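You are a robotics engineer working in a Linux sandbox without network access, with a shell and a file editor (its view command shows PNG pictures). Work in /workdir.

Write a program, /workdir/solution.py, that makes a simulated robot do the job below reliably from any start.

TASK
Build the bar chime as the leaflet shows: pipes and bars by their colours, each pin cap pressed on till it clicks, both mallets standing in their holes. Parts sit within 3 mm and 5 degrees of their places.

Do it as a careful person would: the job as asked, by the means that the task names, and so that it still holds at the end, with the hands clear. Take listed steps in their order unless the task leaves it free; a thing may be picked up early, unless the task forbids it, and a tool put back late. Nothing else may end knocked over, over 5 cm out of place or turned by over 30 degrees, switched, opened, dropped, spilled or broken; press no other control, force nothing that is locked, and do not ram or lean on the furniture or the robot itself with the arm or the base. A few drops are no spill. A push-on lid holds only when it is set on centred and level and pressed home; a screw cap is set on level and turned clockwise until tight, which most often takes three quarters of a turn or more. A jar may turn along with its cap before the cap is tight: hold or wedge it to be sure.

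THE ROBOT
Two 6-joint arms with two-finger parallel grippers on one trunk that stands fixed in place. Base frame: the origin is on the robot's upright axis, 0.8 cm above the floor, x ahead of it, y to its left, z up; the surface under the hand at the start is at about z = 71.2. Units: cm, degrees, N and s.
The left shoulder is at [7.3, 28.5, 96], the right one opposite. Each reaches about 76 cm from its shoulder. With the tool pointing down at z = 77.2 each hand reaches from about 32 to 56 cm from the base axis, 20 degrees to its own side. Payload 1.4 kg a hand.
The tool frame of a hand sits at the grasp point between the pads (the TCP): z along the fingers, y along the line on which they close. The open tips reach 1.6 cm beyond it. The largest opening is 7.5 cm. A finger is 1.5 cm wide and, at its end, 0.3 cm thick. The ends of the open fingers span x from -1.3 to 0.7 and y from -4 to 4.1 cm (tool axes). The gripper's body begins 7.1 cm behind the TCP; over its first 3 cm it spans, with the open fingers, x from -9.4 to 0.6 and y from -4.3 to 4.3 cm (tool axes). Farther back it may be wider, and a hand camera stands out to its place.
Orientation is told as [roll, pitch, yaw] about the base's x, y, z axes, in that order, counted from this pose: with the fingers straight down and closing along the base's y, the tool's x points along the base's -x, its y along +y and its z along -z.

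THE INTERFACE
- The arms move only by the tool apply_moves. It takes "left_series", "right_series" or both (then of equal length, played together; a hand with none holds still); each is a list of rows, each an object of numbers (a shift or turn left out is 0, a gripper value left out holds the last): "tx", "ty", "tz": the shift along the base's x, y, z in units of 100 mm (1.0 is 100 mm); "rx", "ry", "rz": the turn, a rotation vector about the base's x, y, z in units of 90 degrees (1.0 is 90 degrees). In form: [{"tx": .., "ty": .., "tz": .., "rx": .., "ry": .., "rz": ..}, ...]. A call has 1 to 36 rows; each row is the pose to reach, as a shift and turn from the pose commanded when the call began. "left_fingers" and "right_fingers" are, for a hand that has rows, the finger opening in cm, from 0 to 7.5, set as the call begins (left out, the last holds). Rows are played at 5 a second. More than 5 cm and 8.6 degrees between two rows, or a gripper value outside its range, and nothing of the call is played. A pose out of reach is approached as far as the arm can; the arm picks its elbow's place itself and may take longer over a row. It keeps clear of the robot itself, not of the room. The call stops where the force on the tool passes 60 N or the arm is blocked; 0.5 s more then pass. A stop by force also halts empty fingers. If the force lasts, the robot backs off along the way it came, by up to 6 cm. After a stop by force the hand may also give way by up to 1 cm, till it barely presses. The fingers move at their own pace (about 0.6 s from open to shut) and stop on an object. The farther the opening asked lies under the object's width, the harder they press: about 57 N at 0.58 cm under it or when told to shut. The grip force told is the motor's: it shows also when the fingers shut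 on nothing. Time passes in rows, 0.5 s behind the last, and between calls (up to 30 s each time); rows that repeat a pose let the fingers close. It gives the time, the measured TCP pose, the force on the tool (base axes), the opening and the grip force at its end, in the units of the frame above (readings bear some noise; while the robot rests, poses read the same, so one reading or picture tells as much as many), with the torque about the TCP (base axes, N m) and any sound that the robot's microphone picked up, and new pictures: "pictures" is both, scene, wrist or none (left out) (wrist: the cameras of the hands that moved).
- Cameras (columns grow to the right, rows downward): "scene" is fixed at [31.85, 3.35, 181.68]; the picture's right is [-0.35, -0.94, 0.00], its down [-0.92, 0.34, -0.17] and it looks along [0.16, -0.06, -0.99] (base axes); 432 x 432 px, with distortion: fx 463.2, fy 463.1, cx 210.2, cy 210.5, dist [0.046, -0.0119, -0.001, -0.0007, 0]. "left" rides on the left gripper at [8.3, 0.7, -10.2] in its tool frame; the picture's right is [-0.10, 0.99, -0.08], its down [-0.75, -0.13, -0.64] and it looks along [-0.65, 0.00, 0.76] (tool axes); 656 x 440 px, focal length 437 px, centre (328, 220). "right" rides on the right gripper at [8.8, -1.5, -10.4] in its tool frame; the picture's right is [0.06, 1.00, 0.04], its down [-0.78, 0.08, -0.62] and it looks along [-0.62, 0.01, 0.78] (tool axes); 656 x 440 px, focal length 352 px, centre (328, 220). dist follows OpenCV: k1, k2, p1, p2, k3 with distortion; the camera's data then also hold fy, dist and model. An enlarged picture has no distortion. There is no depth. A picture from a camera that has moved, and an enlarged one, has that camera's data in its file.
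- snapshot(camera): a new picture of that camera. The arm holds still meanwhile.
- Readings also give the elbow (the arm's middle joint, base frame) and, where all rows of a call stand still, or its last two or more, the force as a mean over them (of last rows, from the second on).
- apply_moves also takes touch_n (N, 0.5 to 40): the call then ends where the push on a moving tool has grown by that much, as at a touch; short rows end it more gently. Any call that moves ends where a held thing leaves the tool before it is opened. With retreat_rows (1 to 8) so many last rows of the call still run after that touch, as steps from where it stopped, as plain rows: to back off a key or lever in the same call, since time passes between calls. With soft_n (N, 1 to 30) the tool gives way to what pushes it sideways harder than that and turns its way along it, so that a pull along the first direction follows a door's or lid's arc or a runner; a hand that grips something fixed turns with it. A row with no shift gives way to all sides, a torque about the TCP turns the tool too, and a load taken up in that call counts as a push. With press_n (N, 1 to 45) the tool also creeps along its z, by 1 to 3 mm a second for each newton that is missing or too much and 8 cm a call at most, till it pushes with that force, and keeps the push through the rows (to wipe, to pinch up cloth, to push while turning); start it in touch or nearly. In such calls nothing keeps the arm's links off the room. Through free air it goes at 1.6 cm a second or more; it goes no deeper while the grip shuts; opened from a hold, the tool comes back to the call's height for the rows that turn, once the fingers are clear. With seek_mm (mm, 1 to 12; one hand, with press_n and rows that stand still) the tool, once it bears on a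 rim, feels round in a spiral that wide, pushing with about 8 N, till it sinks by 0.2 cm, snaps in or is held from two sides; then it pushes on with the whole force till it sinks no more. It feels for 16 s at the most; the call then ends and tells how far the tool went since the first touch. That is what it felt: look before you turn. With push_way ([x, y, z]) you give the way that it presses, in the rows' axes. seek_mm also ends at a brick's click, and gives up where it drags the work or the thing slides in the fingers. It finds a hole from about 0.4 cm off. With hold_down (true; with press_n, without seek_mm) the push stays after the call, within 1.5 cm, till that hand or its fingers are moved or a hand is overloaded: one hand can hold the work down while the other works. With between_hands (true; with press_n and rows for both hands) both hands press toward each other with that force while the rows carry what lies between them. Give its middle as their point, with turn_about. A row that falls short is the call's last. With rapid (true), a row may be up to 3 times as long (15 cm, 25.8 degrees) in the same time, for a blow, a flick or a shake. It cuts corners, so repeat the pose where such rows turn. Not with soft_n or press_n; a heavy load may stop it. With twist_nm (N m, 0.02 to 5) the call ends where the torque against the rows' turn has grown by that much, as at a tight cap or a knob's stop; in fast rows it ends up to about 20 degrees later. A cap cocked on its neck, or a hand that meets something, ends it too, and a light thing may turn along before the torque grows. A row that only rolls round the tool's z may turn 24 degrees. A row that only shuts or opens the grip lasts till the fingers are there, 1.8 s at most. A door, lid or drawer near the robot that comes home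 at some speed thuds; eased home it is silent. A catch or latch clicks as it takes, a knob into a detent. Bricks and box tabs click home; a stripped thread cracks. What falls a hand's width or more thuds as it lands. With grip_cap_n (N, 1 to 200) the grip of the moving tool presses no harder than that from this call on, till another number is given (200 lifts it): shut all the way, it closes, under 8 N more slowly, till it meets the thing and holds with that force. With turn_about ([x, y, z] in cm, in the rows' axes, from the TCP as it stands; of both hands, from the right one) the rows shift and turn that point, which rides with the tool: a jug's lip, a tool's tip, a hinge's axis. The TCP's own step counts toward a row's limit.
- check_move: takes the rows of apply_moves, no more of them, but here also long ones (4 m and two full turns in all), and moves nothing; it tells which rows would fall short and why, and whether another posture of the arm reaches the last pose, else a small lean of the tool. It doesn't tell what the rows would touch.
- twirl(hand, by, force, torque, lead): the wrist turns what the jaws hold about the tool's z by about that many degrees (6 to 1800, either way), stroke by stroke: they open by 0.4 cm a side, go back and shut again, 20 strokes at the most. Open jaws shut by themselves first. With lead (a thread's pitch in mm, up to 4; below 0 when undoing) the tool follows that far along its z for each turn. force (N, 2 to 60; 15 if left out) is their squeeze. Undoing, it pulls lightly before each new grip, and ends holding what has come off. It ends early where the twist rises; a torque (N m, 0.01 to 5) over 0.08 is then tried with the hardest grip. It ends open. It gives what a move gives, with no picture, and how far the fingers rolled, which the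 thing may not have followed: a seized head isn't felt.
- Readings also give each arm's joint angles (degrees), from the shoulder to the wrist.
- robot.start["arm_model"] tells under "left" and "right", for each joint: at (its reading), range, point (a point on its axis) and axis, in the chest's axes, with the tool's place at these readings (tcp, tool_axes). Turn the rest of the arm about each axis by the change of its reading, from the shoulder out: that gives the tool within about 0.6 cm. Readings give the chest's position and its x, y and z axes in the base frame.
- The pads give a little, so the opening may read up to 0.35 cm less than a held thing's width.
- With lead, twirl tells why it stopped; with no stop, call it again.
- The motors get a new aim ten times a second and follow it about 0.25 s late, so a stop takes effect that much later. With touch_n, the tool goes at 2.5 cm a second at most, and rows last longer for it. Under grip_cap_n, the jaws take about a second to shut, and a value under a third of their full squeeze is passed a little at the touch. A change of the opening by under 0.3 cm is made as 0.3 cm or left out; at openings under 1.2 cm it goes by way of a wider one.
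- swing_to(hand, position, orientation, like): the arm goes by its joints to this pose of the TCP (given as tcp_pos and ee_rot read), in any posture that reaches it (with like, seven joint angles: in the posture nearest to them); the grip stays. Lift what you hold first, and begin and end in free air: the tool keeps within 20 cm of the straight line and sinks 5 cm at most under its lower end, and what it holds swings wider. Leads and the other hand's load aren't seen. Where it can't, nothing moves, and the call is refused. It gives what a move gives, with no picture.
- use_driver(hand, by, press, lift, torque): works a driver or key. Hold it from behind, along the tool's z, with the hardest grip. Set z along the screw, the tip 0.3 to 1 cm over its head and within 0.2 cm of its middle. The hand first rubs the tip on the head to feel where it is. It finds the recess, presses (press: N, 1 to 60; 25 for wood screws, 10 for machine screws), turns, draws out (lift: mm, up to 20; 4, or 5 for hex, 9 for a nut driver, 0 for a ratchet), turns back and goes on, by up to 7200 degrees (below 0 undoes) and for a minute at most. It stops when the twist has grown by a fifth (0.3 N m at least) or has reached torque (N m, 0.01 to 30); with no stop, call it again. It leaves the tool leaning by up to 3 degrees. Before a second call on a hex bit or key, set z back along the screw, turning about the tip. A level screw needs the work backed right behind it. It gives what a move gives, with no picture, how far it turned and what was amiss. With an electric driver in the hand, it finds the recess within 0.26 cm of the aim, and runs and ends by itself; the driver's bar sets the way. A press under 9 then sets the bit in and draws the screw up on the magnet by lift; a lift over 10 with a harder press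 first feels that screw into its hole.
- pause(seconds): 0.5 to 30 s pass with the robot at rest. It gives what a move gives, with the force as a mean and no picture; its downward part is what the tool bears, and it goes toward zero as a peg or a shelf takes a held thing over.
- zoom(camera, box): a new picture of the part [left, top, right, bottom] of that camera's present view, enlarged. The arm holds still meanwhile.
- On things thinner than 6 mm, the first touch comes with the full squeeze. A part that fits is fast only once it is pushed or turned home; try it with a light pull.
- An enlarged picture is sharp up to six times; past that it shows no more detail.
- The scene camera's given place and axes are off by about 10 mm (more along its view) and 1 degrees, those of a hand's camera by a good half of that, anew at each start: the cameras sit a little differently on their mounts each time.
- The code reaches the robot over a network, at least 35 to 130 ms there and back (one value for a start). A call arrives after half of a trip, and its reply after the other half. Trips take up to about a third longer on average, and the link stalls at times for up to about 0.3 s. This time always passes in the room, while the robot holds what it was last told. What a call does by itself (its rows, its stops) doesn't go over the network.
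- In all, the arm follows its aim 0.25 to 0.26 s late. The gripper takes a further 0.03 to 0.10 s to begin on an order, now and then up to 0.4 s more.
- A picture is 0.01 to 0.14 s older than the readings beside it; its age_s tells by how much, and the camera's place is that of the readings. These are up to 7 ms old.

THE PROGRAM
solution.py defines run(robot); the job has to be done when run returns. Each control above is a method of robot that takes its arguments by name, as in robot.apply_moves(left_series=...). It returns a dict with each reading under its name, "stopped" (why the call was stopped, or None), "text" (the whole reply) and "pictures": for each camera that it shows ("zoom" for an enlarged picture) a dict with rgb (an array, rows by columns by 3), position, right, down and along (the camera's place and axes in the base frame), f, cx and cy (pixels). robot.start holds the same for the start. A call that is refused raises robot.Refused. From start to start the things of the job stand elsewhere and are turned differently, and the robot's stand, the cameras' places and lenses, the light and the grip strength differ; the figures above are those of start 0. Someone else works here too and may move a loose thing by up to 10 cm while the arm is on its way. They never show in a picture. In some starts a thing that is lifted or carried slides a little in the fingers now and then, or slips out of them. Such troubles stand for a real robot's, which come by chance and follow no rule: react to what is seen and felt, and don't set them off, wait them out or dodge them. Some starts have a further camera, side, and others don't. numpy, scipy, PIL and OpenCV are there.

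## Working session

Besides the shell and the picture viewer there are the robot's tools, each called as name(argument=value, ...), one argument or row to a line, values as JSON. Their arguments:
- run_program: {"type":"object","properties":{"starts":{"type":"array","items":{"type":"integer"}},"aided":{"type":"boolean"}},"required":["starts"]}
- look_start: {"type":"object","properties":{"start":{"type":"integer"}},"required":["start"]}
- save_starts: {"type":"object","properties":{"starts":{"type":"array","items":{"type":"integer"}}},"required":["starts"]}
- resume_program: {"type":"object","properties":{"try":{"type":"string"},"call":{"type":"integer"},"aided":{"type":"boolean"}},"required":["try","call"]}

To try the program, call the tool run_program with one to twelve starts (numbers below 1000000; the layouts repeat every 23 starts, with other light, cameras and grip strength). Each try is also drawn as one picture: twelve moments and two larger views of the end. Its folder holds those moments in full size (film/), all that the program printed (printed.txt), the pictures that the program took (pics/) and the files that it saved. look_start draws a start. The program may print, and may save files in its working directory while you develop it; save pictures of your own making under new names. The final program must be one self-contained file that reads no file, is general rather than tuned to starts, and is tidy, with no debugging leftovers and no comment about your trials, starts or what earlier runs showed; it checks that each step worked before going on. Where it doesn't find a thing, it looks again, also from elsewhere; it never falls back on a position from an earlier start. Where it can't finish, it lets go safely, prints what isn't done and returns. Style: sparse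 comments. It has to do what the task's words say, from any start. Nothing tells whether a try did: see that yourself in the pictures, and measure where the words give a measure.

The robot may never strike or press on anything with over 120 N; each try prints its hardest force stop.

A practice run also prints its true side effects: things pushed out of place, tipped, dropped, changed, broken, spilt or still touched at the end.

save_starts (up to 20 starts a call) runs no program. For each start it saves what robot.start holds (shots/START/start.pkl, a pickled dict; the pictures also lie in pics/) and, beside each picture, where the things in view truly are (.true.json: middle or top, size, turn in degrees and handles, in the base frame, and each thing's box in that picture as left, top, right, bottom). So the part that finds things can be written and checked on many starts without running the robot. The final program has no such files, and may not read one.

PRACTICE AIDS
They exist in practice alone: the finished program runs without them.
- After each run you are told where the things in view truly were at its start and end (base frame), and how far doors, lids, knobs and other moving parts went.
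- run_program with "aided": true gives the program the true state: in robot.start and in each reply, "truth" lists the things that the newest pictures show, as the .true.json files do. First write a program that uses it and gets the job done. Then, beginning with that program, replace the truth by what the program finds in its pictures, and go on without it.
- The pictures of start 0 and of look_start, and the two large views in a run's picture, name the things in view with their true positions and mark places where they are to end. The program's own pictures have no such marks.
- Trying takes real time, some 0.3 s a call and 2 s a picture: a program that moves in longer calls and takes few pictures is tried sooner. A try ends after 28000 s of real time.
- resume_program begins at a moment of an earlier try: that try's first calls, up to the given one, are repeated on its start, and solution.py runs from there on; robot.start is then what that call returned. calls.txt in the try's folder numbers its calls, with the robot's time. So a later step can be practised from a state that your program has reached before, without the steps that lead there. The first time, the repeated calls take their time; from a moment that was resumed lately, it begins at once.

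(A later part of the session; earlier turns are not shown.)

```bash
cd /workdir; cat src/4_bench.py
```

```text
# ---------------------------------------------------------------- what lies where

def hinged(spread, lever):
    """A pose covariance given about a pivot, moved to the point that lies at lever from it."""
    A = np.eye(6)
    A[:3, 3:] = np.radians(np.cross(np.eye(3), lever)).T
    return A @ spread @ A.T


class Bench:
    """The frame, its surroundings and the parts, as far as they have been seen."""

    def __init__(self, T, s):
        self.T, self.s = T, s
        self.frame, self.board, self.room = (Body(f(s), T) for f in (frame_solids, board_solids, room_solids))
        self.plate, self.trunk = Body([Box(0, 0, 31, 89.2, 77, 83, BLACK)], pose()), Body(trunk_solids(), pose())
        self.deck_z, self.mat_z = T[2, 3], T[2, 3] - FRAME_SIZE[2] * s
        self.pipes, self.bars = [Pipe(i, s) for i in range(6)], [Bar(i, s) for i in range(6)]
        self.caps, self.mallets = [Cap(s) for _ in range(6)], [Mallet(s) for _ in range(2)]
        self.parts = self.pipes + self.bars + self.caps + self.mallets
        cap, mallet = self.caps[0], self.mallets[0]
        self.pins = [bar.seat @ pose((bar.pins[0, 0], 0, bar.length + CAP_GAP * s + cap.length)) for bar in self.bars]
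        self.holes = [pose((MALLET_HOLE[0] * s, side * MALLET_HOLE[1] * s, mallet.length - mallet.entry))
                      for side in (1, -1)]
        self.stands = [pose((x * s, y * s, mallet.length - FRAME_SIZE[2] * s)) for x, y in STANDS]
        self.misses = []
        self.unseen = [Body([Box(-14, 0, 46, 90, -9, 1, FELT, False), Box(-1, -28, 5, 15, -9, 10.5, FELT, False)], T)]

    def next_part(self):
        """The part whose turn it is by the leaflet, with its seat set; None when all are in place."""
        for part in self.pipes + self.bars:
            if not part.done:
                return part
        for kind, seats in ((self.caps, self.pins), (self.mallets, self.holes)):
            left = [part for part in kind if not part.done]
            if left:
                seat = seats[-len(left)]
                part = min((p for p in left if p.T is not None), default=left[0], key=lambda p: (
                    self.times_missed(p, p.T), p.seat is not seat, np.hypot(*offset(p.T, self.T @ seat)[:2])))
                part.seat = seat
                return part
        return None

    def forget(self):
        """Drops what is known of the loose parts."""
        self.unseen = []
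        for part in self.parts:
            if not part.done and not self.on_pin(part):
                part.T, part.seat = None, None if part.colour is None else part.seat

    def shift(self, step):
        """Follows a shift of the board with all that is fitted to it."""
        motion = nudged(self.T, step) @ inv(self.T)
        for body in [self, self.frame, self.board] + [part for part in self.parts if part.done]:
            body.T = motion @ body.T

    def seats(self, part):
        """The poses in which such a part can sit in the frame."""
        return self.T @ (self.pins if isinstance(part, Cap) else self.holes if isinstance(part, Mallet) else [part.seat])

    def at_seat(self, part, point):
        return np.linalg.norm(self.seats(part)[:, :3, 3] - point, axis=1).min() < 0.6

    def on_pin(self, part):
        """Whether the part is a cap that stands on the pin that it is meant for."""
        known = isinstance(part, Cap) and part.T is not None and part.seat is not None
        return known and max(self.off_seat(part)[:2]) < 0.6

    def off_seat(self, part):
        """How far the part's middle is beside and above its place (cm), and how far it leans (degrees)."""
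        shift = (part.T - self.T @ part.seat) @ [0, 0, (part.low[2] + part.high[2]) / 2, 1]
        return np.hypot(*shift[:2]), shift[2], np.linalg.norm(swing(part.T[:3, 2], UP))

    def area(self):
        """Points all over the part of the table where things may lie."""
        return carry(self.T, [(x, y, -8) for x in range(-34, 15, 2) for y in range(-48, 49, 2)])

    def bodies(self, but=None):
        return [self.frame, self.board, self.room, self.plate] + [
            p for p in self.parts if p.T is not None and p is not but]

    def gaps(self, centres, radii, but=None, most=2.0):
        """For sets of spheres, the least gap to each body."""
        bodies = self.bodies(but) + [self.trunk] + self.unseen
        return np.stack([body.gaps(centres, radii, most).min(-1) for body in bodies], -1)

    def lift_off(self, part):
        """The shifts by which a part leaves its place: straight up, but first out from under the robot's base plate."""
        centres = carry(part.T, part.spheres[:, :3])
        if standing_mallet(part) or part.T[2, 3] > self.deck_z:
            return [UP * max(part.entry + 1.5, RISE)]
        if isinstance(part, Bar):
            shifts = np.outer(np.arange(0, 14, 0.5), part.T[:3, 0] * [1, 1, 0] * np.sign(part.T[0, 0]))
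            beside = centres * [1, 1, 0] + self.plate.solids[0].middle + shifts[:, None]
            out = shifts[np.argmax(self.plate.gaps(beside, part.spheres[:, 3], 2.2).min(1))]
            if out.any():
                return [UP * 0.5, out + UP * 0.7, out + UP * RISE]
        return [UP * RISE]

    def off_mat(self, points):
        """How far points lie outside the mat's outline; below 0 inside."""
        mat = self.board.solids[0]
        return (np.abs(carry(inv(self.T), points) - mat.middle) - mat.half)[..., :2].max(-1)

    def resting(self, view, part, pixel, rests):
        """The poses in which a part whose origin shows at this pixel may lie."""
        fitted = [self.frame] + [bar for bar in self.bars if bar.done]
        under = view.T[2, 3] + view.rays(pixel)[2] * cast(view, pixel[None], fitted)[0][0]
        poses = [T for T in self.seats(part) if np.linalg.norm(view.on_level(pixel, T[2, 3]) - T[:3, 3]) < 0.6]
        for R, height in rests:
            if under > self.deck_z - 0.1:
                levels = [under, self.deck_z + 2.5] if isinstance(part, Bar) else [under]
            elif self.off_mat(view.on_level(pixel, self.mat_z + height)) > 0.3:
                levels = [self.mat_z - MAT * self.s]
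            else:
                levels = [self.mat_z + RAIL * self.s * isinstance(part, Bar)]
            poses += [pose(view.on_level(pixel, level + height), R) @ pose((x, 0, 0))
                      for level in levels for x in part.half_hidden]
        return poses

    def doubt(self, view, part):
        """How far a resting part may be from its guessed pose; only a close view tells its height and lean."""
        if np.linalg.norm(view.T[:3, 3] - part.T[:3, 3]) < 24:
            return loose(0.5, 4) if isinstance(part, (Bar, Mallet)) else loose((0.5, 0.5, 0.15), (0.5, 0.5, 10))
        if standing_mallet(part):
            return hinged(loose(0.15, 3), part.T[:3, 2] * part.length)
        return loose((0.5, 0.5, 0.02), (0.1, 0.1, 10))

    def best_fit(self, view, part, guesses, reach, hands):
        """Fits the likeliest of some guessed poses, each within reach (cm); gives how well it fits and the pose."""
        known, others, ranked, fits = part.T, self.bodies(part) + hands, [], [(0, None)]
        for part.T in guesses:
            scale = view.scale(part.T[:3, 3])
            edges = Edges(view, part, hands, spacing=3, limit=100)
            shift, score = edges.best_shift(reach * scale, 1 + int(max(reach, 0.6) * scale / 16))
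            ranked.append((score + 0.1 * abs(part.T[2, 2]), view.shifted(part.T, shift)))
        for _, part.T in sorted(ranked, key=lambda r: -r[0])[:8]:
            edge_sets, _ = refine([Unknown([part], self.doubt(view, part))],
                                  lambda: [Edges(view, part, others, spacing=3, limit=400)], (8, 5, 3, 2))
            share, count = support(edge_sets)
            if isinstance(part, Bar):  # only the ends and holes tell the bars apart
                share = (share + edge_sets[0].support(2.5, abs(edge_sets[0].tangents[:, 0]) < 0.7)) / 2
            if isinstance(part, Pipe):  # the edges of a shiny tube are faint
                share = (share + paint_match(view, part, others)) / 2
            if count > (20 if standing_mallet(part) else 60) and (known is not None or self.plausible(part, part.T)):
                fits.append((share, part.T))
                if share > 0.95:
                    break
        part.T = known
        return max(fits, key=lambda f: f[0])

    def fit_cap(self, view, cap, hands):
        """As best_fit, for a close view of a cap, which may be as grey as the table."""
        known, others, ranked, fits = cap.T, self.bodies(cap) + hands, [], [(0, None)]
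        field = grain(view.rgb, 0.006)
        view.rgb, view.gain = cv2.GaussianBlur(view.rgb, (0, 0), 0.8), 3.0

        def merit(length):
            return length / 5 + 0.1 * (cap.T[:3, 2] @ known[:3, 2] > 0.9)

        for cap.T in cap.variants():
            shift, length = Edges(view, cap, hands, spacing=3, limit=150).best_run(field, 55)
            ranked.append((merit(length), view.shifted(cap.T, shift)))
        for _, cap.T in sorted(ranked, key=lambda r: -r[0])[:8]:
            refine([Unknown([cap], self.doubt(view, cap))], lambda: [Edges(view, cap, others, spacing=3)], (4, 3, 3, 2))
            if self.plausible(cap, cap.T):
                fits.append((merit(Edges(view, cap, hands, spacing=2).best_run(field, 0)[1]), cap.T))
        cap.T = known
        return max(fits, key=lambda f: f[0])

    def plausible(self, part, T):
        """Whether the part at T stays out of all else."""
        spheres = part.spheres[-5:] if isinstance(part, Mallet) else part.spheres
        centres, radii = carry(T, spheres[:, :3]), spheres[:, 3]
        ignored = [self.room, self.frame] if self.at_seat(part, T[:3, 3]) else [self.room]
        return all(body.gaps(centres, radii, 0).min() > (-0.9 if body is self.board else -0.6)
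                   for body in self.bodies(part) if body not in ignored)

    def hue_error(self, view, part, T, hands):
        """How far (radians) the picture's hue is from the part's paint, where that should show."""
        pixels, painted = paint_cover(view, part, T, self.bodies() + hands)
        tint = view.tint_at(pixels[painted]) if painted.any() else 0
        least = (0.4 if isinstance(part, Pipe) else 0.7) * VIVID[part.colour]
        return hue_gap(tint, PAINT[part.colour]) if abs(tint) > least else np.pi

    def search(self, view, hands):
        """Looks for the parts whose places aren't known: first upright, then in any way they can lie."""
        xs, ys = np.meshgrid(np.arange(-36, 21, CELL), np.arange(-56, 56, CELL), indexing="ij")
        pixels = view.project(carry(self.T, np.stack([xs, ys, np.full_like(xs, self.mat_z + 1 - self.deck_z)], -1)))
        flat, some = view.sample(pixels), pixels[::12, ::12].reshape(-1, 2)
        table = some[view.inside(some) & (cast(view, some, self.bodies() + hands)[1] == id(self.room.solids[0]))]
        if len(table) > 30:
            view.tint = chroma(np.median(view.sample(table), axis=0))
        tints = (chroma(flat) - view.tint) * view.inside(pixels)

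        def painted_spots(kind):
            spots = np.vstack([pixels[patches(tints, part)] for part in kind])
            again = np.triu(cdist(spots, spots) < 5, 1).any(0)
            return [spot for spot in spots[~again] if self.known_paint(view, spot, 0.4) < 0.1]

        for socket in self.stands + self.holes:
            for mallet in missing(self.mallets)[:1]:
                share, T = self.best_fit(view, mallet, mallet.leans(self.T @ socket), 0.2, hands)
                mallet.T = T if share > 0.6 and dark(view, view.project(T[:3, 3])) else None
        self.assign(view, self.bars, painted_spots(self.bars), hands)
        collars = [spot for spot in pixels[rings(flat, 1.25, 0.78)] if self.known_paint(view, spot, 1.35) < 0.4]
        self.assign(view, self.pipes, collars, hands, upright=True)
        self.assign(view, self.pipes, painted_spots(self.pipes), hands)
        heads = [spot for spot in pixels[rings(flat, 1.08, 0.7)] if dark(view, spot)]
        self.assign(view, self.mallets, heads, hands)
        spots = [spot for spot in pixels[rings(flat, 0.68, 0.45)] if self.may_be_cap(view, spot, hands)]
        poses = [self.resting(view, self.caps[0], spot, self.caps[0].rests[:1])[0] for spot in spots]
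        for T in sorted(poses, key=lambda T: self.times_missed(self.caps[0], T)):
            for cap in missing(self.caps)[:1]:
                cap.T = T if self.plausible(cap, T) and self.times_missed(cap, T) < 2 else None

    def surroundings(self, view, pixel, radius, hands):
        """The pixel and a ring round it (cm), and what the known things put there."""
        turns = np.arange(8) * np.pi / 4
        ring = np.c_[np.cos(turns), np.sin(turns)] * radius * view.scale(view.on_level(pixel, self.mat_z))
        pixels = np.vstack([pixel, pixel + ring])
        return pixels, *cast(view, pixels, self.bodies() + hands)

    def known_paint(self, view, pixel, radius):
        """The share of a ring round this pixel in which known things account for its colour."""
        pixels, _, _, drawn = self.surroundings(view, pixel, radius, [])
        return np.mean((hue_gap(view.tint_at(pixels), drawn) < 0.55) & (abs(chroma(drawn)) > 0.45))

    def may_be_cap(self, view, pixel, hands):
        """Whether a round spot is white and stands free on a known surface."""
        pixels, depths, owners, _ = self.surroundings(view, pixel, 0.9, hands)
        grounds = [id(body.solids[0]) for body in [self.room, self.board, self.frame] + self.bars]
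        stands = owners[0] in grounds or self.at_seat(self.caps[0], view.on_level(pixel, self.deck_z + self.pins[0][2, 3]))
        rgb = view.sample(pixels)
        return (stands and view.inside(pixels).all() and np.sum(abs(depths - depths[0]) > 3.5) < 3
                and abs(view.tint_at(0.6 * pixel + 0.4 * pixels)) < 0.16 and not dark(view, pixel)
                and rgb[0].mean() > (1.2 if owners[0] == grounds[1] else 0.85) * np.median(rgb[1:].mean(1)))

    def times_missed(self, part, T):
        return sum(name == part.name and np.linalg.norm(point - T[:3, 3]) < 1.2 for name, point in self.misses)

    def assign(self, view, kind, spots, hands, upright=False):
        """Gives the missing parts of one kind the poses at these pixels that fit best, all taken together."""
        parts, places, fits = missing(kind), [], {}
        merits = np.zeros((len(parts), len(parts) * len(spots)))
        for (row, part), spot in itertools.product(enumerate(parts), spots):
            if isinstance(part, Bar) and hue_gap(view.tint_at(spot), PAINT[part.colour]) > 0.6:
                continue
            guesses = self.resting(view, part, spot, part.rests[:1 if upright else None])
            share, T = self.best_fit(view, part, guesses, part.reach, hands)
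            if share < (0.45 if upright or isinstance(part, Bar) else 0.58) or self.times_missed(part, T) + upright > 1:
                continue
            error = 0 if part.colour is None else self.hue_error(view, part, T, hands)
            merit = (share - 2 * error ** 2) / (1 + self.times_missed(part, T))
            places.append(T[:2, 3])
            column = (cdist(places, places[-1:]) < 1.5).argmax()
            if error < 0.5 and merit > merits[row, column]:
                merits[row, column], fits[row, column] = merit, T
        for cell in sorted(zip(*linear_sum_assignment(merits, maximize=True)), key=lambda cell: -merits[cell]):
            if cell in fits and self.plausible(parts[cell[0]], fits[cell]):
                parts[cell[0]].T = fits[cell]


def dark(view, pixel):
    return view.sample(pixel[None]).max() < 0.55 * np.median(view.rgb[::20, ::20])


def standing_mallet(part):
    return isinstance(part, Mallet) and part.T[2, 2] > 0.9


def missing(parts):
    return [part for part in parts if part.T is None]


def paint_cover(view, part, T, others):
    """Pixels round a part at T where no known thing has much the same paint, and which should show its own."""
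    paint = PAINT[part.colour]
    solid = next(s for s in part.solids if tuple(s.colour) == paint)
    alike = [id(s) for body in others for s in body.solids if tuple(s.colour) in PAINT and hue_gap(chroma(s.colour), paint) < 0.6]
    box = view.project(carry(T, solid.corners + 0.5 * unit(solid.corners)))
    pixels = np.stack(np.meshgrid(*np.linspace(box.min(0), box.max(0), 32).T), -1).reshape(-1, 2)
    pixels = pixels[view.inside(pixels) & ~np.isin(cast(view, pixels, others)[1], alike)]
    return pixels, cast(view, pixels, [Body(part.solids, T)] + others)[1] == id(solid)


def paint_match(view, part, others):
    """The correlation between where the part's paint should show and where it does."""
    pixels, painted = paint_cover(view, part, part.T, others)
    if painted.all() or not painted.any():
        return 0.0
    amount = (chroma(view.sample(pixels)) / chroma(PAINT[part.colour])).real
    return unit(amount - amount.mean()) @ unit(painted - painted.mean())


def patches(tints, part):
    """The cells of a flattened picture at the middles of the largest patches of the part's paint."""
    mask = (hue_gap(tints, PAINT[part.colour]) < 0.45) & (abs(tints) > VIVID[part.colour])
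    _, _, stats, middles = cv2.connectedComponentsWithStats(
        cv2.morphologyEx(mask.astype(np.uint8), cv2.MORPH_CLOSE, np.ones((5, 5))))
    area, extent = stats[1:, 4] * CELL ** 2, stats[1:, 2:4].max(1) * CELL
    area = area * (area > 8 if isinstance(part, Bar) else extent < 6)
    chosen = [k for k in np.argsort(-area)[:7] if area[k] > 0.4]
    return tuple(middles[1:][chosen, ::-1].astype(int).T)


def rings(flat, radius, least):
    """The cells of a flattened picture round which the edges run in a circle, the roundest first."""
    field = grain(flat, 0.02)
    steps = np.arange(-14, 15) * CELL
    around = steps + 1j * steps[:, None]
    ring = abs(abs(around) - radius) < 0.2
    kernel = ring * np.exp(2j * np.angle(around)) / ring.sum()
    roundness = cv2.filter2D(field.real, -1, kernel.real) + cv2.filter2D(field.imag, -1, kernel.imag)
    peaks = (roundness == cv2.dilate(roundness, np.ones((13, 13)))) & (roundness > least)
    return tuple(np.argwhere(peaks)[np.argsort(-roundness[peaks])].T)
```

```bash
cd /workdir; cat src/5_plan.py
```

```text
# ---------------------------------------------------------------- planning

SLACK, RISE, CLEAR = 0.55, 3.2, 1.3
Move = namedtuple("Move", "arm grip pick place target")


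class Planner:
    """Chooses grips, ways and viewpoints that the arms reach without touching anything."""

    def __init__(self, bench, arms):
        self.bench, self.arms, self.margin, self.failed = bench, arms, 0.0, []

    def other(self, arm):
        return self.arms[arm is self.arms[0]]

    def apart(self, arm, spheres, others):
        """The least gap between an arm's spheres and the other arm at any of the poses others."""
        other = self.other(arm)
        centres, radii = other.spheres(np.array(others), other.width)
        few = (radii > 1) | (np.arange(len(radii)) % 6 == 0)
        mine = (spheres[1] > 1) | (np.arange(len(spheres[1])) % 6 == 0)
        own = spheres[0][..., mine, :]
        gaps = cdist(own.reshape(-1, 3), centres[:, few].reshape(-1, 3)) - np.tile(radii[few], len(others))
        return (gaps.min(1).reshape(own.shape[:-1]) - spheres[1][mine]).min(-1)

    def clearance(self, arm, T, width, most=2.0):
        spheres, other = arm.spheres(T, width), self.other(arm)
        things = self.bench.gaps(*spheres, arm.load, most + self.margin).min(-1)
        return np.minimum(things, self.apart(arm, spheres, [other.true(other.aim)]) - 2) - self.margin

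    def way_out(self, arm, T, width):
        """The lowest pose straight over T that is well clear of things."""
        poses = np.array([raised(T, h) for h in np.arange(0, 14, 0.5)])
        poses = poses[:max(np.argmax(np.r_[arm.leeway(poses) < 0.5, True]), 1)]
        gaps = np.maximum(self.clearance(arm, poses, width), -0.5 - self.margin)
        gaps = gaps[:np.argmax(np.r_[gaps < min(gaps[0], 0.3) - 0.2, True])]
        return poses[np.argmax(np.minimum(gaps, CLEAR))]

    def route(self, arm, goal, width, clear=CLEAR):
        """Rows from the arm's present aim to goal."""
        start = arm.true(arm.aim)
        ends = [self.way_out(arm, T, width) for T in (start, goal)]
        first, last = arm.inverse(np.array(ends))
        bases = arm.forward([first, last, (first + last) / 2])
        lifted = arm.inverse(np.array([raised(T, h) for T in bases for h in (0, 3, 6, 10, 15, 21)]))
        drawn_in = [(heading, *posture, *wrist) for heading, *_ in lifted[::6]
                    for posture in ((0, 90, 55), (-35, 125, 65), (-20, 80, 50)) for wrist in (first[4:], last[4:])]
        tipped = [q - (0, angle, 0, 0, 0, 0) for q in lifted[[0, 1, 6, 7, 12]] for angle in (8, 18, 32)]
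        turned = [q - (angle, tip, 0, 0, 0, 0) for q in (first, last) for angle in (-12, 12) for tip in (3, 16)]
        stops = arm.forward(np.vstack([lifted, drawn_in, tipped, turned]))
        stops = stops[arm.leeway(stops) > 0.5]
        stops = np.concatenate([ends, stops[self.clearance(arm, stops, width) > clear]])
        q, places = arm.inverse(stops), stops[:, :3, 3]
        lengths = cdist(places, places) + 0.25 * cdist(q, q) + 6
        least = self.clearance(arm, stops[:2], width) - 0.15

        @functools.cache
        def free(a, b):
            T = arm.forward(np.linspace(q[a], q[b], int(lengths[a, b] / 1.2)))
            needed = np.minimum((least + 0.1 * cdist(T[:, :3, 3], places[:2])).min(1), clear)
            return (self.clearance(arm, T, width) > needed).all()

        while True:
            before, path = dijkstra(lengths, indices=1, return_predecessors=True)[1], [0]
            if before[0] < 0 and clear == CLEAR:
                return self.route(arm, goal, width, CLEAR / 2)
            if before[0] < 0:
                raise Trouble(f"no free way for the {arm.side} arm")
            while path[-1] != 1:
                path.append(before[path[-1]])
            blocked = next((leg for leg in zip(path, path[1:]) if not free(*leg)), None)
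            if blocked is None:
                break
            lengths[blocked[::-1]] = 0
        rows = arm.line(start, ends[0], 1.5) if ends[0][2, 3] > start[2, 3] else []
        for a, b in zip(path, path[1:]):
            rows += arm.sweep(stops[a], stops[b])
        return rows + (arm.line(ends[1], goal, 1.5) if ends[1][2, 3] > goal[2, 3] else [])

    def berth(self, arm, eye=None):
        """The folded pose that is farthest from the other arm, or that hides the least from a camera at eye."""
        headings = np.arange(30, -91, -10)
        poses = arm.forward([(heading, *FOLDED) for heading in headings])
        centres, radii = arm.spheres(poses, 7.5)
        merit = np.minimum.accumulate(self.bench.room.gaps(centres, radii, 2 + self.margin).min(-1))
        if eye is not None:
            ahead = (centres - eye) @ unit(self.bench.area() - eye).T
            merit -= (np.sum((centres - eye) ** 2, -1)[..., None] - ahead ** 2 < (radii[:, None] + 2) ** 2).any(1).mean(1)
        return poses[np.argmax(merit - np.abs(headings + 30) / 1e4)]

    def viewpoints(self, arm, point, distances, elevations):
        """Free tool poses from which the hand's camera looks at point."""
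        poses = []
        for distance, elevation, yaw in itertools.product(distances, elevations, range(-120, 121, 12)):
            R = facing(yaw, 63 - elevation)
            eye = point - distance * facing(yaw, 90 - elevation)[:, 2]
            poses.append(pose(eye - R @ arm.mount[:3, 3], R))
        poses = np.array(poses)
        poses = poses[arm.leeway(poses) > 5]
        room = self.bench.gaps(*arm.spheres(poses, 7.5), None, 4 + self.margin).min(-1)
        return poses[room > 3 + self.margin]

    def lookout(self, holder, T, point):
        """A pose from which the other hand sees point from the side while the holder goes down to T."""
        arm = self.other(holder)
        poses = self.viewpoints(arm, point, (24, 30, 37, 45, 54, 64), (14, 22, 32, 45))
        if len(poses):
            poses = poses[self.apart(arm, arm.spheres(poses, 7.5), [T, raised(holder.T, 2)]) > 4.5]
        if not len(poses):
            raise Trouble("no place to look from")
        eyes = (poses @ arm.mount)[:, :3, 3]
        ring = point + [(x, y, 0.6) for x in (-0.5, 0.5) for y in (-0.5, 0.5)]
        lines = np.linspace(ring, eyes[:, None], 70, axis=2)[:, :, 3:]
        blockers = self.bench.bodies(holder.load) + [holder.hand()]
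        seen = np.all([body.gaps(lines, 0.0, 1).min(-1) > 0.1 for body in blockers], axis=0).mean(1)
        sideways = np.abs(unit(eyes - point) @ T[:3, 1])
        stretch = np.linalg.norm(poses[:, :3, 3] - arm.base, axis=1)
        travel = np.linalg.norm(poses[:, :3, 3] - arm.T[:3, 3], axis=1)
        distance = np.linalg.norm(eyes - point, axis=1)
        return poses[np.argmax(3 * seen + 3 * np.minimum(sideways, 0.8) - (2 * stretch + 2 * distance + travel) / 100)]

    def pushes(self, point):
        """Arms and tool poses with the shut fingertips on point, those that strain the joints least first."""
        found = []
        for arm, tilt in itertools.product(self.arms, (10, 17, 24, 31, 38, 45)):
            T = pose(point, facing(np.degrees(np.arctan2(*(point - arm.base)[1::-1])), tilt)) @ pose(-TIP)
            if min(arm.leeway(T), arm.leeway(raised(T, RISE))) > 2:
                found.append((np.abs(arm.pushing(T, TIP, 1) - arm.joints(T)).sum(), arm, T))
        if not found:
            raise Trouble("no hand reaches the pin cap")
        return [push[1:] for push in sorted(found, key=lambda push: push[0])]

    def stances(self, part, T, shifts=(UP * RISE,), skews=(0,)):
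        """For each arm and grip: the cost of holding the part at T and the best tool pose for it.

        The hand also has to get to these shifts from there. A skew leans it sideways; the part then
        turns into the fingers as they shut.
        """
        turns = np.array(list(itertools.product(part.spins, skews)))
        tools = np.array([spun(T, spin) @ pose(R=turn((skew, 0, 0))) for spin, skew in turns])[:, None] @ part.grips
        costs, chosen, above = [], [], shifts[-1] * UP
        passed = np.unique([0 * UP, above / 2, above, *shifts[-2:]], axis=0)
        for arm in self.arms:
            leeway = np.minimum(arm.leeway(tools), arm.leeway(pose(shifts[-1]) @ tools))
            q = arm.joints(tools)
            cost = (np.maximum(9 - leeway, 0) / 6) ** 2 + ((q[..., 4] - 90) / 70) ** 2 + (q[..., 5] / 120) ** 2
            cost += abs(turns[:, 1:]) / 3
            cost[(leeway < 1) | (tools[..., 2, 2] > 0.1)] = np.inf
            for shift in passed:
                possible = np.isfinite(cost)
                spheres = arm.spheres(pose(shift) @ tools[possible], part.width + 2 * SLACK, loaded=False)
                gaps = self.bench.gaps(*spheres, part, 1.0)
                tight = np.sum((1 - gaps) ** 2 + 25 * np.maximum(0.1 - gaps, 0), -1)
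                cost[possible] += np.where(gaps.min(-1) > -0.4, (2 - shift.any()) * tight, np.inf)
            costs.append(cost.min(0))
            chosen.append(tools[cost.argmin(0), np.arange(len(part.grips))])
        return np.array(costs), np.array(chosen)

    def stopovers(self, part, rests, count):
        """Free spots on the mat, near both arms, where the part can be put down and gripped anew."""
        bench = self.bench
        points = carry(bench.T, [(x, y, bench.mat_z - bench.deck_z)
                                 for x in np.arange(-22, 6, 1.5) for y in np.arange(-39, 40, 1.5)])
        points = points[bench.off_mat(points) < -2]
        far = cdist(points[:, :2], [arm.base[:2] for arm in self.arms]).max(1)
        spots = []
        for R, height in rests:
            centres = points[:, None] + part.spheres[:, :3] @ R.T + UP * height
            level = centres * [1, 1, 0] + UP * (bench.mat_z + 0.5)
            things = [b for b in bench.bodies(part) if b not in (bench.board, bench.room)]
            things.append(Body(bench.board.solids[1:], bench.T))
            room = np.min([b.gaps(level, part.spheres[:, 3], 4.0).min(-1) for b in things], axis=0)
            merit = np.where((room > 1) & (bench.off_mat(centres).max(-1) < 3), room - far / 4, -np.inf)
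            for _ in range(count):
                best = merit.argmax()
                if np.isfinite(merit[best]):
                    spots.append(pose(points[best] + UP * height, R))
                    merit[np.linalg.norm(points - points[best], axis=1) < 5] = -np.inf
        return spots

    def way_down(self, arm):
        """A move that puts what the arm holds down on the mat."""
        part, side = arm.load, self.arms.index(arm)
        grip = np.abs(part.grips - inv(arm.hold)).sum((1, 2)).argmin()
        for rests in (part.set_downs[:1], part.set_downs[1:]):
            tables = [(*self.stances(part, T), T) for T in self.stopovers(part, rests, 5)]
            for costs, tools, T in sorted(tables, key=lambda table: table[0][side, grip]):
                if np.isfinite(costs[side, grip]):
                    return Move(arm, part.grips[grip], None, tools[side, grip], T)
        raise Trouble(f"no room to put the {part.name} down")

    def next_move(self, part):
        """The first move of the cheapest way to the part's seat, by stopovers if need be."""
        seat = raised(self.bench.T @ part.seat, part.drop)
        places = [part.T, seat]
        tables = [self.stances(part, part.T, self.bench.lift_off(part), (0, -7, 7, -14, 14)),
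                  self.stances(part, seat, [UP * (part.entry - part.drop + 2.6)])]
        grip_costs = np.tile(part.grip_costs + 1.5, (2, 1))
        for k, move in enumerate(self.failed):
            grip_costs[self.arms.index(move.arm)] += 4 * k * np.maximum(part.grips[:, :3, 2] @ move.grip[:3, 2], 0) ** 30
        for rests, count, enough in (([], 0, 7), (part.set_downs[:1], 5, 16), (part.set_downs[1:], 2, 30),
                                     (part.set_downs, 12, 0)):
            spots = self.stopovers(part, rests, count)
            places += spots
            tables += [self.stances(part, T) for T in spots]
            costs = np.array([cost for cost, _ in tables])
            legs = costs[:, None] + costs[None] + grip_costs
            total, before = dijkstra(legs.min((2, 3)), indices=1, return_predecessors=True)
            if total[0] < enough:
                break
        if not np.isfinite(total[0]):
            self.bench.misses.append((part.name, part.T[:3, 3]))
            raise Trouble(f"no grip reaches the {part.name}")
        then = before[0]
        side, grip = np.unravel_index(legs[0, then].argmin(), costs.shape[1:])
        return Move(self.arms[side], part.grips[grip], tables[0][1][side, grip], tables[then][1][side, grip],
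                    None if then == 1 else places[then])
```

```bash
cd /workdir; cat src/6_eyes.py
```

```text
# ---------------------------------------------------------------- looking

SEARCHED = ((-14, -28), (-28, -28), (-17, 0), (-14, 28), (-28, 0), (-28, 28), (4, 28), (4, -28), (-4, 0), (12, 0))


def slid(T, tool, part):
    """Poses to which a part at T may have slid and turned between the fingers."""
    rng = np.random.default_rng(0)
    sizes = (0.25, 0.1, 0.25, 0.6, 10, 0) if isinstance(part, Mallet) else (0.8, 0.1, 0.6, 0.5, 10, 0.5)
    steps = rng.normal(size=(8000, 6)) * sizes * rng.uniform(0.2, 1, (8000, 1))
    poses = np.tile(T, (len(steps), 1, 1))
    poses[:, :3, 3] += steps[:, :3] @ tool[:3, :3].T
    poses[:, :3, :3] = turn(steps[:, 3:] @ tool[:3, :3].T) @ T[:3, :3]
    return poses


class Eyes:
    """Takes the pictures, calibrates arms and cameras against the frame, and keeps the bench up to date."""

    def __init__(self, robot):
        self.robot = robot
        self.arms = [Arm(robot, "left"), Arm(robot, "right")]
        self.bench = self.plan = self.scene = None
        self.watching = False

    def set_bench(self, T, s):
        self.bench = Bench(T, s)
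        self.plan = Planner(self.bench, self.arms)

    def picture(self, camera):
        return View(self.robot.snapshot(camera=camera)["pictures"][camera])

    def enlarged(self, camera, box):
        return View(self.robot.zoom(camera=camera, box=[int(round(edge)) for edge in box])["pictures"]["zoom"])

    def close_up(self, camera, T, point, span):
        """A picture about span (cm) high round point, from the camera at T."""
        whole = View(self.robot.start["pictures"][camera])
        whole.T = T
        half = whole.size / 2 * np.clip(span * whole.scale(point) / whole.size[1], 1 / 6, 1)
        middle = np.clip(whole.project(point), half, whole.size - half)
        view = self.enlarged(camera, np.r_[middle - half, middle + half]) if half[1] < 0.45 * whole.size[1] \
            else self.picture(camera)
        view.T = T
        return view

    def look(self, arm, point=UP, span=1e6):
        return self.close_up(arm.side, arm.T @ arm.mount, point, span)

    def hands(self):
        return [arm.hand() for arm in self.arms]

    def travel(self, arm, T, width=None):
        arm.run(self.plan.route(arm, T, max(width or 0, arm.width)), width)

    def park(self, arm, eye=None):
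        T = self.plan.berth(arm, eye)
        if np.abs(offset(T, arm.T)).max() > 4:
            self.travel(arm, T)

    def park_both(self, eye=None):
        for arm in self.arms * 2:
            with suppress(Trouble, self.robot.Refused):
                self.park(arm, eye)

    def reach(self, arm, T, width=None):
        """Travels to T, after the other arm has made way if it has to."""
        other = self.plan.other(arm)
        way = arm.forward(np.linspace(arm.inverse(arm.T), arm.inverse(T), 8))
        if self.plan.apart(other, other.spheres(other.T, 7.5), [*way, raised(T, -6)]) < 6:
            self.park(other)
        self.travel(arm, T, width)

    def find_bench(self):
        """The frame's rough pose and size, from the fixed cameras."""
        for camera in [name for name in ("scene", "side", "scene") if name in self.robot.start["pictures"]]:
            view = self.picture(camera)
            frame = Body(frame_solids(1), find_frame(view)[1])
            view = self.close_up(camera, view.told, frame.T[:3, 3], 36)
            aim_roughly(view, frame, [], 20, (-2, 0, 2), (-0.04, 0, 0.04))
            edge_sets, _ = refine([Unknown([view], loose((2, 2, 5), 2))], lambda: [Edges(view, frame, [])], (8, 5, 3, 2))
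            if support(edge_sets)[0] > 0.55:
                T, eye = view.told @ inv(view.T) @ frame.T, view.told[:3, 3]
                s = (eye[2] - ROUGH_DECK_Z) / (eye[2] - T[2, 3])
                return self.set_bench(pose(eye + s * (T[:3, 3] - eye), turn(UP * rotvec(T)[2])), s)
        raise Trouble("the frame is not to be seen")

    def fit_mount(self, arm, shots):
        """Finds where the camera sits on the hand, from the fingers in its pictures."""
        pairs = [(view, Body(hand_solids(width), pose())) for view, width, _ in shots]
        views, fits = [view for view, _ in pairs], []
        for first, hand in pairs[:3]:
            first.T = views[0].T = arm.mount
            mount = Unknown(views, loose((0.4, 0.4, 0.6), 0.35))
            aim_roughly(first, hand, [], 48, zooms=np.linspace(-0.1, 0.1, 5))
            mount.put(first.T)
            edge_sets, _ = refine([mount], lambda: [Edges(view, body, []) for view, body in pairs], (12, 8, 5, 3, 2))
            fits.append((support(edge_sets)[0], mount.T))
        share, T = max(fits, key=lambda f: f[0])
        if share < 0.6:
            raise Trouble(f"the {arm.side} fingers are not to be seen")
        arm.mount = T

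    def sight_frame(self, arm):
        """Looks at the frame from different postures; gives their joint readings and the frame as the hand saw it."""
        bench, shots, sightings = self.bench, [], []
        poses = np.concatenate([self.plan.viewpoints(arm, carry(bench.T, (-3, y, 0)), (20, 27, 35, 44), (20, 33, 47, 62))
                                for y in (-8, 0, 8)])
        poses = poses[self.plan.clearance(arm, poses, 7.5, 3) > 2.9]
        postures = arm.inverse(poses) * [1.5, 1, 1, 1, 1, 0.7]
        chosen = [cdist(postures, postures).sum(1).argmin()]
        for _ in range(6):
            chosen.append((cdist(postures, postures[chosen]).min(1) - 2 * poses[:, 2, 3]).argmax())
        for width in (7.5, 4.5, 6, 3, 1.5, 2.2, 3.8):
            k = min(chosen, key=lambda k: np.abs(arm.inverse(poses[k]) - arm.inverse(arm.T)).max())
            chosen.remove(k)
            self.travel(arm, poses[k], width)
            arm.fingers(width)
            shots.append((self.look(arm), arm.width, arm.read))
        self.fit_mount(arm, shots)
        for view, width, read in shots:
            view.T, hand = arm.true(read) @ arm.mount, Body(hand_solids(width), arm.true(read))
            camera = Unknown([view], loose(2, 3))
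            aim_roughly(view, bench.frame, [hand], 110, (-6, -3, 0, 3, 6), np.linspace(-0.1, 0.1, 5))

            def edges():
                hand.T = view.T @ inv(arm.mount)
                return [Edges(view, bench.frame, [hand, bench.board])]

            share, count = support(refine([camera], edges, (12, 8, 5, 3, 2))[0])
            if share > 0.65 and count > 400:
                sightings.append((arm, arm.inverse(read), inv(view.T) @ bench.T))
        if len(sightings) < 4:
            raise Trouble(f"the {arm.side} hand doesn't see the frame")
        return sightings

    def calibrate(self):
        """Fits the joint zeros and the frame's pose and size to what the hands see."""
        sightings, rough = [], self.bench
        self.plan.margin = 2.0
        for arm in self.arms:
            sightings += self.sight_frame(arm)
            self.park(arm)

        def errors(x):
            frame, found = nudged(rough.T, np.r_[x[:3], 0, 0, x[3]]), [x[5:] / 1.7, x[4:5] / 0.05]
            for arm, q, seen in sightings:
                zero = x[5:].reshape(2, 6)[self.arms.index(arm)]
                T = arm.forward(q + zero + sag(q)) @ arm.mount @ pose(seen[:3, 3] * (1 + x[4]), seen[:3, :3])
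                found.append(offset(T, frame) / [0.1, 0.1, 0.1, 0.2, 0.2, 0.2])
            return np.concatenate(found)

        x = least_squares(errors, np.zeros(17), loss="soft_l1", f_scale=2).x
        self.arms[0].zero, self.arms[1].zero = x[5:].reshape(2, 6)
        self.set_bench(nudged(rough.T, np.r_[x[:3], 0, 0, x[3]]), rough.s * (1 + x[4]))

    def overview(self):
        """The scene camera's picture, sharpened over the work area and lined up with the frame."""
        bench, view = self.bench, self.picture("scene")
        area = view.project(bench.area())
        n = int(np.ceil(12 / view.scale(bench.T[:3, 3])))
        side = view.size // n
        cells = np.unique((area[view.inside(area)] // side).clip(0, n - 1), axis=0)
        view.sharpen([self.enlarged("scene", np.r_[corner, corner + side + 4])
                      for corner in (cells * side - 2).clip(0, view.size - side - 4)])
        bodies = bench.bodies() + self.hands()
        view.T = view.told if self.scene is None else self.scene
        aim_roughly(view, bench.frame, bodies, 90, (-3, 0, 3), (-0.03, 0, 0.03))
        refine([Unknown([view], loose(3, 3))], lambda: [Edges(view, bench.frame, bodies)], (10, 6, 3, 2))
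        edge_sets, _ = refine([Unknown([view], loose(1, 1))],
                              lambda: [Edges(view, body, bodies) for body in (bench.frame, bench.board)], (4, 2, 2))
        if self.scene is None:
            self.scene = view.T
        step = offset(self.scene @ inv(view.T) @ bench.T, bench.T) * [1, 1, 0, 0, 0, 1]
        if support(edge_sets)[0] > 0.5 and np.abs(step / [1, 1, 1, 1, 1, 3]).max() > 0.2:
            bench.shift(step)
        view.T = self.scene
        return view

    def survey(self):
        """Finds all loose parts afresh from above, and with the hands while a tall one or the next one is missing."""
        bench = self.bench
        self.park_both(np.array(self.robot.start["pictures"]["scene"]["position"]))
        bench.forget()
        bench.search(self.overview(), self.hands())
        for x, y in SEARCHED:
            if missing(bench.pipes + bench.mallets + [bench.next_part()]):
                with suppress(Trouble):
                    self.search_near(carry(bench.T, (x, y, bench.mat_z - bench.deck_z)))
        if bench.next_part().T is None:
            bench.misses = []
            raise Trouble(f"the {bench.next_part().name} is not to be found")

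    def search_near(self, point):
        arm = self.arms[int(point[1] < 0)]
        poses = self.plan.viewpoints(arm, point, (28, 34, 42), (35, 50, 63, 75))
        if len(poses):
            eyes = (poses @ arm.mount)[:, :3, 3]
            merit = unit(eyes - point)[:, 2] - np.linalg.norm(eyes - point, axis=1) / 60
            self.reach(arm, poses[np.argmax(merit - np.abs(arm.inverse(poses)[:, 5]) / 300)], 7.5)
            arm.fingers(7.5)
            self.bench.search(self.look(arm), self.hands())

    def locate(self, arm, part):
        """Finds a loose part with the hand's camera, about where it is thought to lie."""
        view = self.look(arm, part.T[:3, 3], 4 + 2.5 * np.linalg.norm(part.high - part.low))
        if isinstance(part, Cap):
            share, T = self.bench.fit_cap(view, part, self.hands())
        else:
            share, T = self.bench.best_fit(view, part, part.variants(), 1.3, self.hands())
        if share < 0.6 or isinstance(part, Pipe) and abs(T[2, 3] - part.T[2, 3]) > 0.4 + 0.2 * len(self.plan.failed):
            self.bench.misses.append((part.name, part.T[:3, 3]))
            raise Trouble(f"the {part.name} is not where it was")
        part.T = T

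    def watch(self, holder, T, point):
        """Sends the other hand to look at point from the side, if it can get there."""
        try:
            self.travel(self.plan.other(holder), self.plan.lookout(holder, T, point))
            self.watching = True
        except Trouble:
            self.watching = False

    def sight(self, arm, part, point, spread):
        """Measures a part over the frame from this hand and from the side; gives how well it fits."""
        bench, hands, other = self.bench, self.hands(), self.plan.other(arm)
        hand, bodies = hands[self.arms.index(arm)], bench.bodies() + hands
        middle, span = (point + part.T[:3, 3]) / 2, 7.5 + 0.9 * np.max(part.high - part.low)
        views = [self.look(arm, middle, span)]
        if self.watching:
            views.append(self.look(other, middle, span))
        if not self.watching or isinstance(part, Mallet):
            views.append(self.close_up("scene", self.scene, middle, span + 8))

        def edges(*subjects):
            hand.T = views[0].T @ inv(arm.mount)
            return [Edges(view, body, bodies, limit=500) for body in subjects for view in views]

        cameras = [Unknown([view], loose(0.3, 0.5)) for view in views]
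        for view in views:
            aim_roughly(view, bench.frame, bodies, 0.8 * view.scale(point))
        refine(cameras, lambda: edges(bench.frame), (6, 3))
        expected, eyes = hand.T @ arm.hold if arm.load else part.T, [view.T for view in views]

        def fit(start):
            part.T = start
            for camera, T in zip(cameras, eyes):
                camera.put(T)
            edge_sets, _ = refine([Unknown([part], spread)] + cameras, lambda: edges(part, bench.frame), (10, 7, 4, 3, 2))
            return support(edge_sets[:len(views)])[0], part.T, inv(hand.T) @ part.T

        fits = [fit(expected)]
        if fits[0][0] < 0.85:
            part.T, poses = expected, slid(expected, hand.T, part)
            scores = sum(Edges(view, part, bodies, limit=90).agreement(poses, 1 + int(view.scale(point) / 14)) for view in views)
            fits += [fit(poses[k]) for k in np.argsort(-scores)[:2]]
        share, part.T, arm.hold = max(fits, key=lambda f: f[0] + 0.04 * (f is fits[0]))
        return share
```

```bash
cd /workdir; cat src/7_job.py; cat dev/y19.py dev/y20.py
```

```text
# ---------------------------------------------------------------- the job

class Job(Eyes):
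    def pick(self, move, part):
        """Takes the part up; gives False if it lies so differently that the grip has to be planned anew."""
        arm, opening = move.arm, part.width + 2 * SLACK
        self.reach(arm, raised(move.pick, RISE), opening)
        arm.fingers(opening)
        planned = part.spun_like(move.pick @ inv(move.grip))
        self.locate(arm, part)
        part.T = part.spun_like(planned)
        if (np.abs(offset(part.T, planned)) > [1.5, 1.5, 1.1, 15, 15, 15]).any():
            return False
        T = part.T @ inv(planned) @ move.pick
        arm.dip(T, 2.4, -0.15)
        arm.fingers(0, grip_cap_n=200)
        if abs(arm.width - part.width) > 0.5:
            arm.fingers(opening)
            raise Trouble(f"the {part.name} is not in the fingers")
        hold = inv(arm.T) @ part.T
        arm.load, arm.hold = part, nudged(hold, np.r_[0, -hold[1, 3], 0, swing(hold[:3, 1], (0, 1, 0))])
        for shift in self.bench.lift_off(part):
            arm.glide(pose(shift) @ T)
        return True

    def gauge(self, arm, point):
        """The held part's pose in the tool's axes, with what the arm is off by here."""
        part, axes = arm.load, block_diag(arm.T[:3, :3], arm.T[:3, :3])
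        part.T = arm.T @ arm.hold
        if self.sight(arm, part, point, axes @ loose((0.3, 0.15, 0.3), (2, 4, 2)) @ axes.T) < 0.4:
            raise Trouble(f"the {part.name} is not to be seen in the fingers")
        return inv(arm.T) @ part.T

    def entered(self, part, seat):
        mouths = np.array(part.mouths())
        points = carry(seat, part.foot) + mouths[:, :1] * self.bench.T[:3, 0]
        shifts = carry(part.T @ inv(seat), points) - points
        return (shifts[:, 2] < mouths[:, 1] - 0.25).all() and np.abs(shifts[:, :2]).max() < 0.4

    def insert(self, arm, seat, point):
        """Brings the held part into its hole or onto its pins; gives the tool's pose at the first touch."""
        part, lags = arm.load, []
        rim = raised(seat, part.entry)
        T = rim @ inv(arm.hold)
        self.reach(arm, raised(T, 2.6))
        part.T = raised(rim, 1.5)
        self.watch(arm, raised(T, -part.entry), point)
        observer = self.plan.other(arm) if self.watching else arm
        depth = unit((point - (observer.T @ observer.mount)[:3, 3]) * [1, 1, 0])  # the way that is seen least well
        skid, end = arm.skid(T, carry(arm.hold, part.foot)), float(part.mouths()[-1][1]) - part.entry - 0.95
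        for trim in (0, 0, 0, 0.15, -0.15, 0, 0.3, -0.3, 0.45, -0.45):
            lags += arm.dip(T, 2.6, 1.5, carry(arm.hold, part.foot))
            T = pose(trim * depth - 0.2 * skid - np.mean(lags, axis=0)) @ rim @ inv(self.gauge(arm, point))
            arm.dip(T, 1.2, end)
            self.gauge(arm, point)
            if not self.entered(part, seat) and np.hypot(*(carry(part.T, part.foot) - point)[:2]) < 0.3:
                arm.glide(pose(-skid) @ raised(T, end - 0.4), 0.3)  # frees a part wedged against the far side
                self.gauge(arm, point)
            if arm.clicked or self.entered(part, seat):
                return T
        raise Trouble(f"the {part.name} doesn't go in")

    def let_go(self, arm, T):
        """Opens the fingers round the load, which then rests at T."""
        part, arm.load = arm.load, None
        part.T = T
        arm.fingers(part.width + 2 * SLACK)

    def release(self, arm, T):
        if arm.load:
            self.let_go(arm, T)
        arm.glide(raised(arm.T, RISE))

    def stand_up(self, arm, T, seat, point):
        """Lets a mallet go so that it stays upright in its loose hole, and rights it if it tips."""
        mallet, head = arm.load, self.gauge(arm, point)[:3, 3]
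        T = pose((seat[:3, 3] - carry(T, head)) * [1, 1, 0]) @ T
        for allowed in (0.2, 0.2, 0.2, 0.25, 0.25, 0.27, np.inf):
            arm.load = mallet
            arm.fingers(0, grip_cap_n=2)
            arm.run(arm.line(arm.true(arm.aim), T, 0.4) + arm.shaken(T, 0.5))
            arm.fingers(0, grip_cap_n=200)
            arm.run(arm.rows(arm.pushing(T, head, np.linspace(0, 1, 12)), 0.3))
            arm.run([arm.aim] * 11, mallet.width + 0.2)
            self.let_go(arm, seat)
            self.sight(arm, mallet, point, mallet.in_socket)
            if self.bench.off_seat(mallet)[0] < allowed:
                return
            arm.glide(pose((mallet.T - seat)[:3, 3] * [1, 1, 0]) @ T, 0.4)

    def check(self, arm, part, point):
        """Looks whether a part that was let go sits in its place."""
        spread = hinged(loose(0.3, 3), UP * part.length)
        if isinstance(part, Mallet):
            spread = part.in_socket
            self.park(arm)
        share = self.sight(arm, part, point, spread)
        beside, above, lean = self.bench.off_seat(part)
        if share < 0.4 or max(beside, above) > 0.27 + 0.05 * max(len(self.plan.failed) - 3, 0) or lean > 4:
            raise Trouble(f"the {part.name} doesn't sit in its place")
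        part.done = True

    def fit(self, move, part):
        """Puts the held part in its place."""
        arm, seat = move.arm, raised(move.place @ inv(move.grip), -part.drop)
        point = carry(seat, part.foot) + UP * part.entry
        arm.clicked = False
        home = raised(self.insert(arm, seat, point), part.drop - part.entry)
        arm.glide(home, 0.5)
        if isinstance(part, Cap):
            part.done = arm.press(home, arm.hold[:3, 3], [24])
        if isinstance(part, Mallet):
            self.stand_up(arm, home, seat, point)
        self.release(arm, seat)
        if not isinstance(part, Cap):
            self.check(arm, part, point)

    def push_home(self, cap):
        """Presses a cap that is too tight for the grip with the shut fingertips till it clicks."""
        cap.T = self.bench.T @ cap.seat
        point = carry(cap.T, cap.foot) + UP * cap.entry
        pushes = self.plan.pushes(carry(cap.T, cap.high * UP))
        arm, T = pushes[cap.pushed % len(pushes)]
        cap.pushed += 1
        arm.clicked = False
        self.reach(arm, raised(T, RISE), 0)
        self.watch(arm, T, point)
        lags = arm.dip(T, 2.6, 1.5, TIP)
        if self.sight(arm, cap, point, loose(0.15, 1)) < 0.55 or not self.bench.on_pin(cap):
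            self.bench.misses.append((cap.name, point))
            cap.T = None
            raise Trouble("the pin cap is not on its pin")
        T = pose(((arm.T @ arm.hold - cap.T)[:3, 3] - np.mean(lags, axis=0))) @ T
        arm.dip(T, 1.2, -0.2)
        cap.done = arm.press(T, TIP, [38, 50, 60])
        arm.glide(raised(T, RISE))

    def set_down(self, move):
        arm = move.arm
        T = move.place @ inv(move.grip) @ inv(arm.hold)
        self.reach(arm, raised(T, 2.4))
        arm.dip(T, 1.8, -0.25)
        self.release(arm, move.target)

    def advance(self):
        """Carries the next part to its place, or a leg of the way."""
        part = self.bench.next_part()
        if self.bench.on_pin(part):
            self.push_home(part)
            return part.done
        move = self.plan.next_move(part)
        self.plan.failed.append(move)
        if self.pick(move, part):
            if move.target is None:
                self.fit(move, part)
            else:
                self.set_down(move)
        self.plan.failed.pop()
        return part.done

    def free_hands(self):
        for arm in self.arms:
            if arm.load:
                arm.play([arm.aim] * 3)
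                if arm.width > 0.45:
                    self.set_down(self.plan.way_down(arm))
                arm.load = None

    def set_up(self):
        for arm in self.arms:
            arm.fold()
        self.find_bench()
        self.calibrate()

    def place_next(self, look_first):
        """Fits one more part, looking at things afresh whenever a step fails."""
        self.plan.failed = []
        for _ in range(15):
            try:
                if look_first:
                    self.free_hands()
                    self.survey()
                look_first = False
                if self.advance():
                    return
            except (Trouble, self.robot.Refused) as trouble:
                print(f"Looking again: {trouble}.")
                look_first = True
        raise Trouble(f"the {self.bench.next_part().name} can't be fitted")

    def build(self):
        bench = self.bench
        for kind in (bench.pipes, bench.bars, bench.caps, bench.mallets):
            for k in range(sum(not part.done for part in kind)):
                self.place_next(look_first=k == 0 or bench.next_part().T is None)

    def finish(self):
        """Lets go of whatever is held, on the mat or else on what lies under it, and draws the hands back."""
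        with suppress(Trouble, self.robot.Refused):
            self.free_hands()
        for arm in self.arms:
            if arm.load:
                with suppress(Trouble, self.robot.Refused):
                    arm.play(arm.line(arm.T, raised(arm.T, self.bench.mat_z - arm.T[2, 3])), touch_n=8)
                    self.release(arm, arm.T @ arm.hold)
        if self.plan:
            self.park_both()


def run(robot):
    job = Job(robot)
    try:
        try:
            job.set_up()
        except (Trouble, robot.Refused) as trouble:
            print(f"Looking again: {trouble}.")
            job.finish()
            job.set_up()
        job.build()
    except (Trouble, robot.Refused) as trouble:
        print(f"Stopped: {trouble}.")
    job.finish()
    left = [part.name for part in job.bench.parts if not part.done] if job.bench else ["all parts"]
    print("Not in place: " + ", ".join(left) + "." if left else "The bar chime is built.")
from dv import *
seen=set(); D=[]
for tag,v,B in mosaics():
    if tag[4:6] in seen or any(p.done for p in B.parts): continue
    seen.add(tag[4:6])
    if len(seen)%2!=int(sys.argv[1]): continue
    B.search(v,[])
    if B.bars[2].T is None: B.bars[2].T=B.T@pose((-13.2,19.9,-6.45))
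    some=v.project(B.area()); tb=some[v.inside(some)&(cast(v,some,B.bodies())[1]==id(B.room.solids[0]))]; W=np.median(v.sample(tb),axis=0)
    C=[]
    for p in B.bars+B.pipes:
        px,pa=paint_cover(v,p,p.T,B.bodies(p)); C.append(v.sample(px[pa]))
    D.append((tag,W,C))
pickle.dump(D,open(f'hue{sys.argv[1]}.pkl','wb'))
from dv import *
D=pickle.load(open('hue0.pkl','rb'))+pickle.load(open('hue1.pkl','rb')); print(len(D))
U=np.exp(2j*np.pi*np.arange(3)/3)/1.225
for k in (0,.25,.5,1,3):
    def ch(rgb):
        rgb=np.asarray(rgb,float); return (1+k)*np.log(rgb+DIM+k*(rgb.mean(-1,keepdims=True)+DIM))@U
    Z=np.array([[ch(c).mean()-ch(W) for c in C] for t,W,C in D]); ref=ch(PAINT+PAINT); A=np.angle(Z/ref)
    print('k',k,'ref',np.angle(ref[:6]),abs(ref[:6]),'wood,brown,felt',np.angle(ch([WOOD,BROWN,FELT])),abs(ch([WOOD,BROWN,FELT])));print('  mean',A.mean(0));print('  sd  ',A.std(0));print('  min ',A.min(0));print('  max ',A.max(0));print('  mag ',abs(Z).min(0))
```

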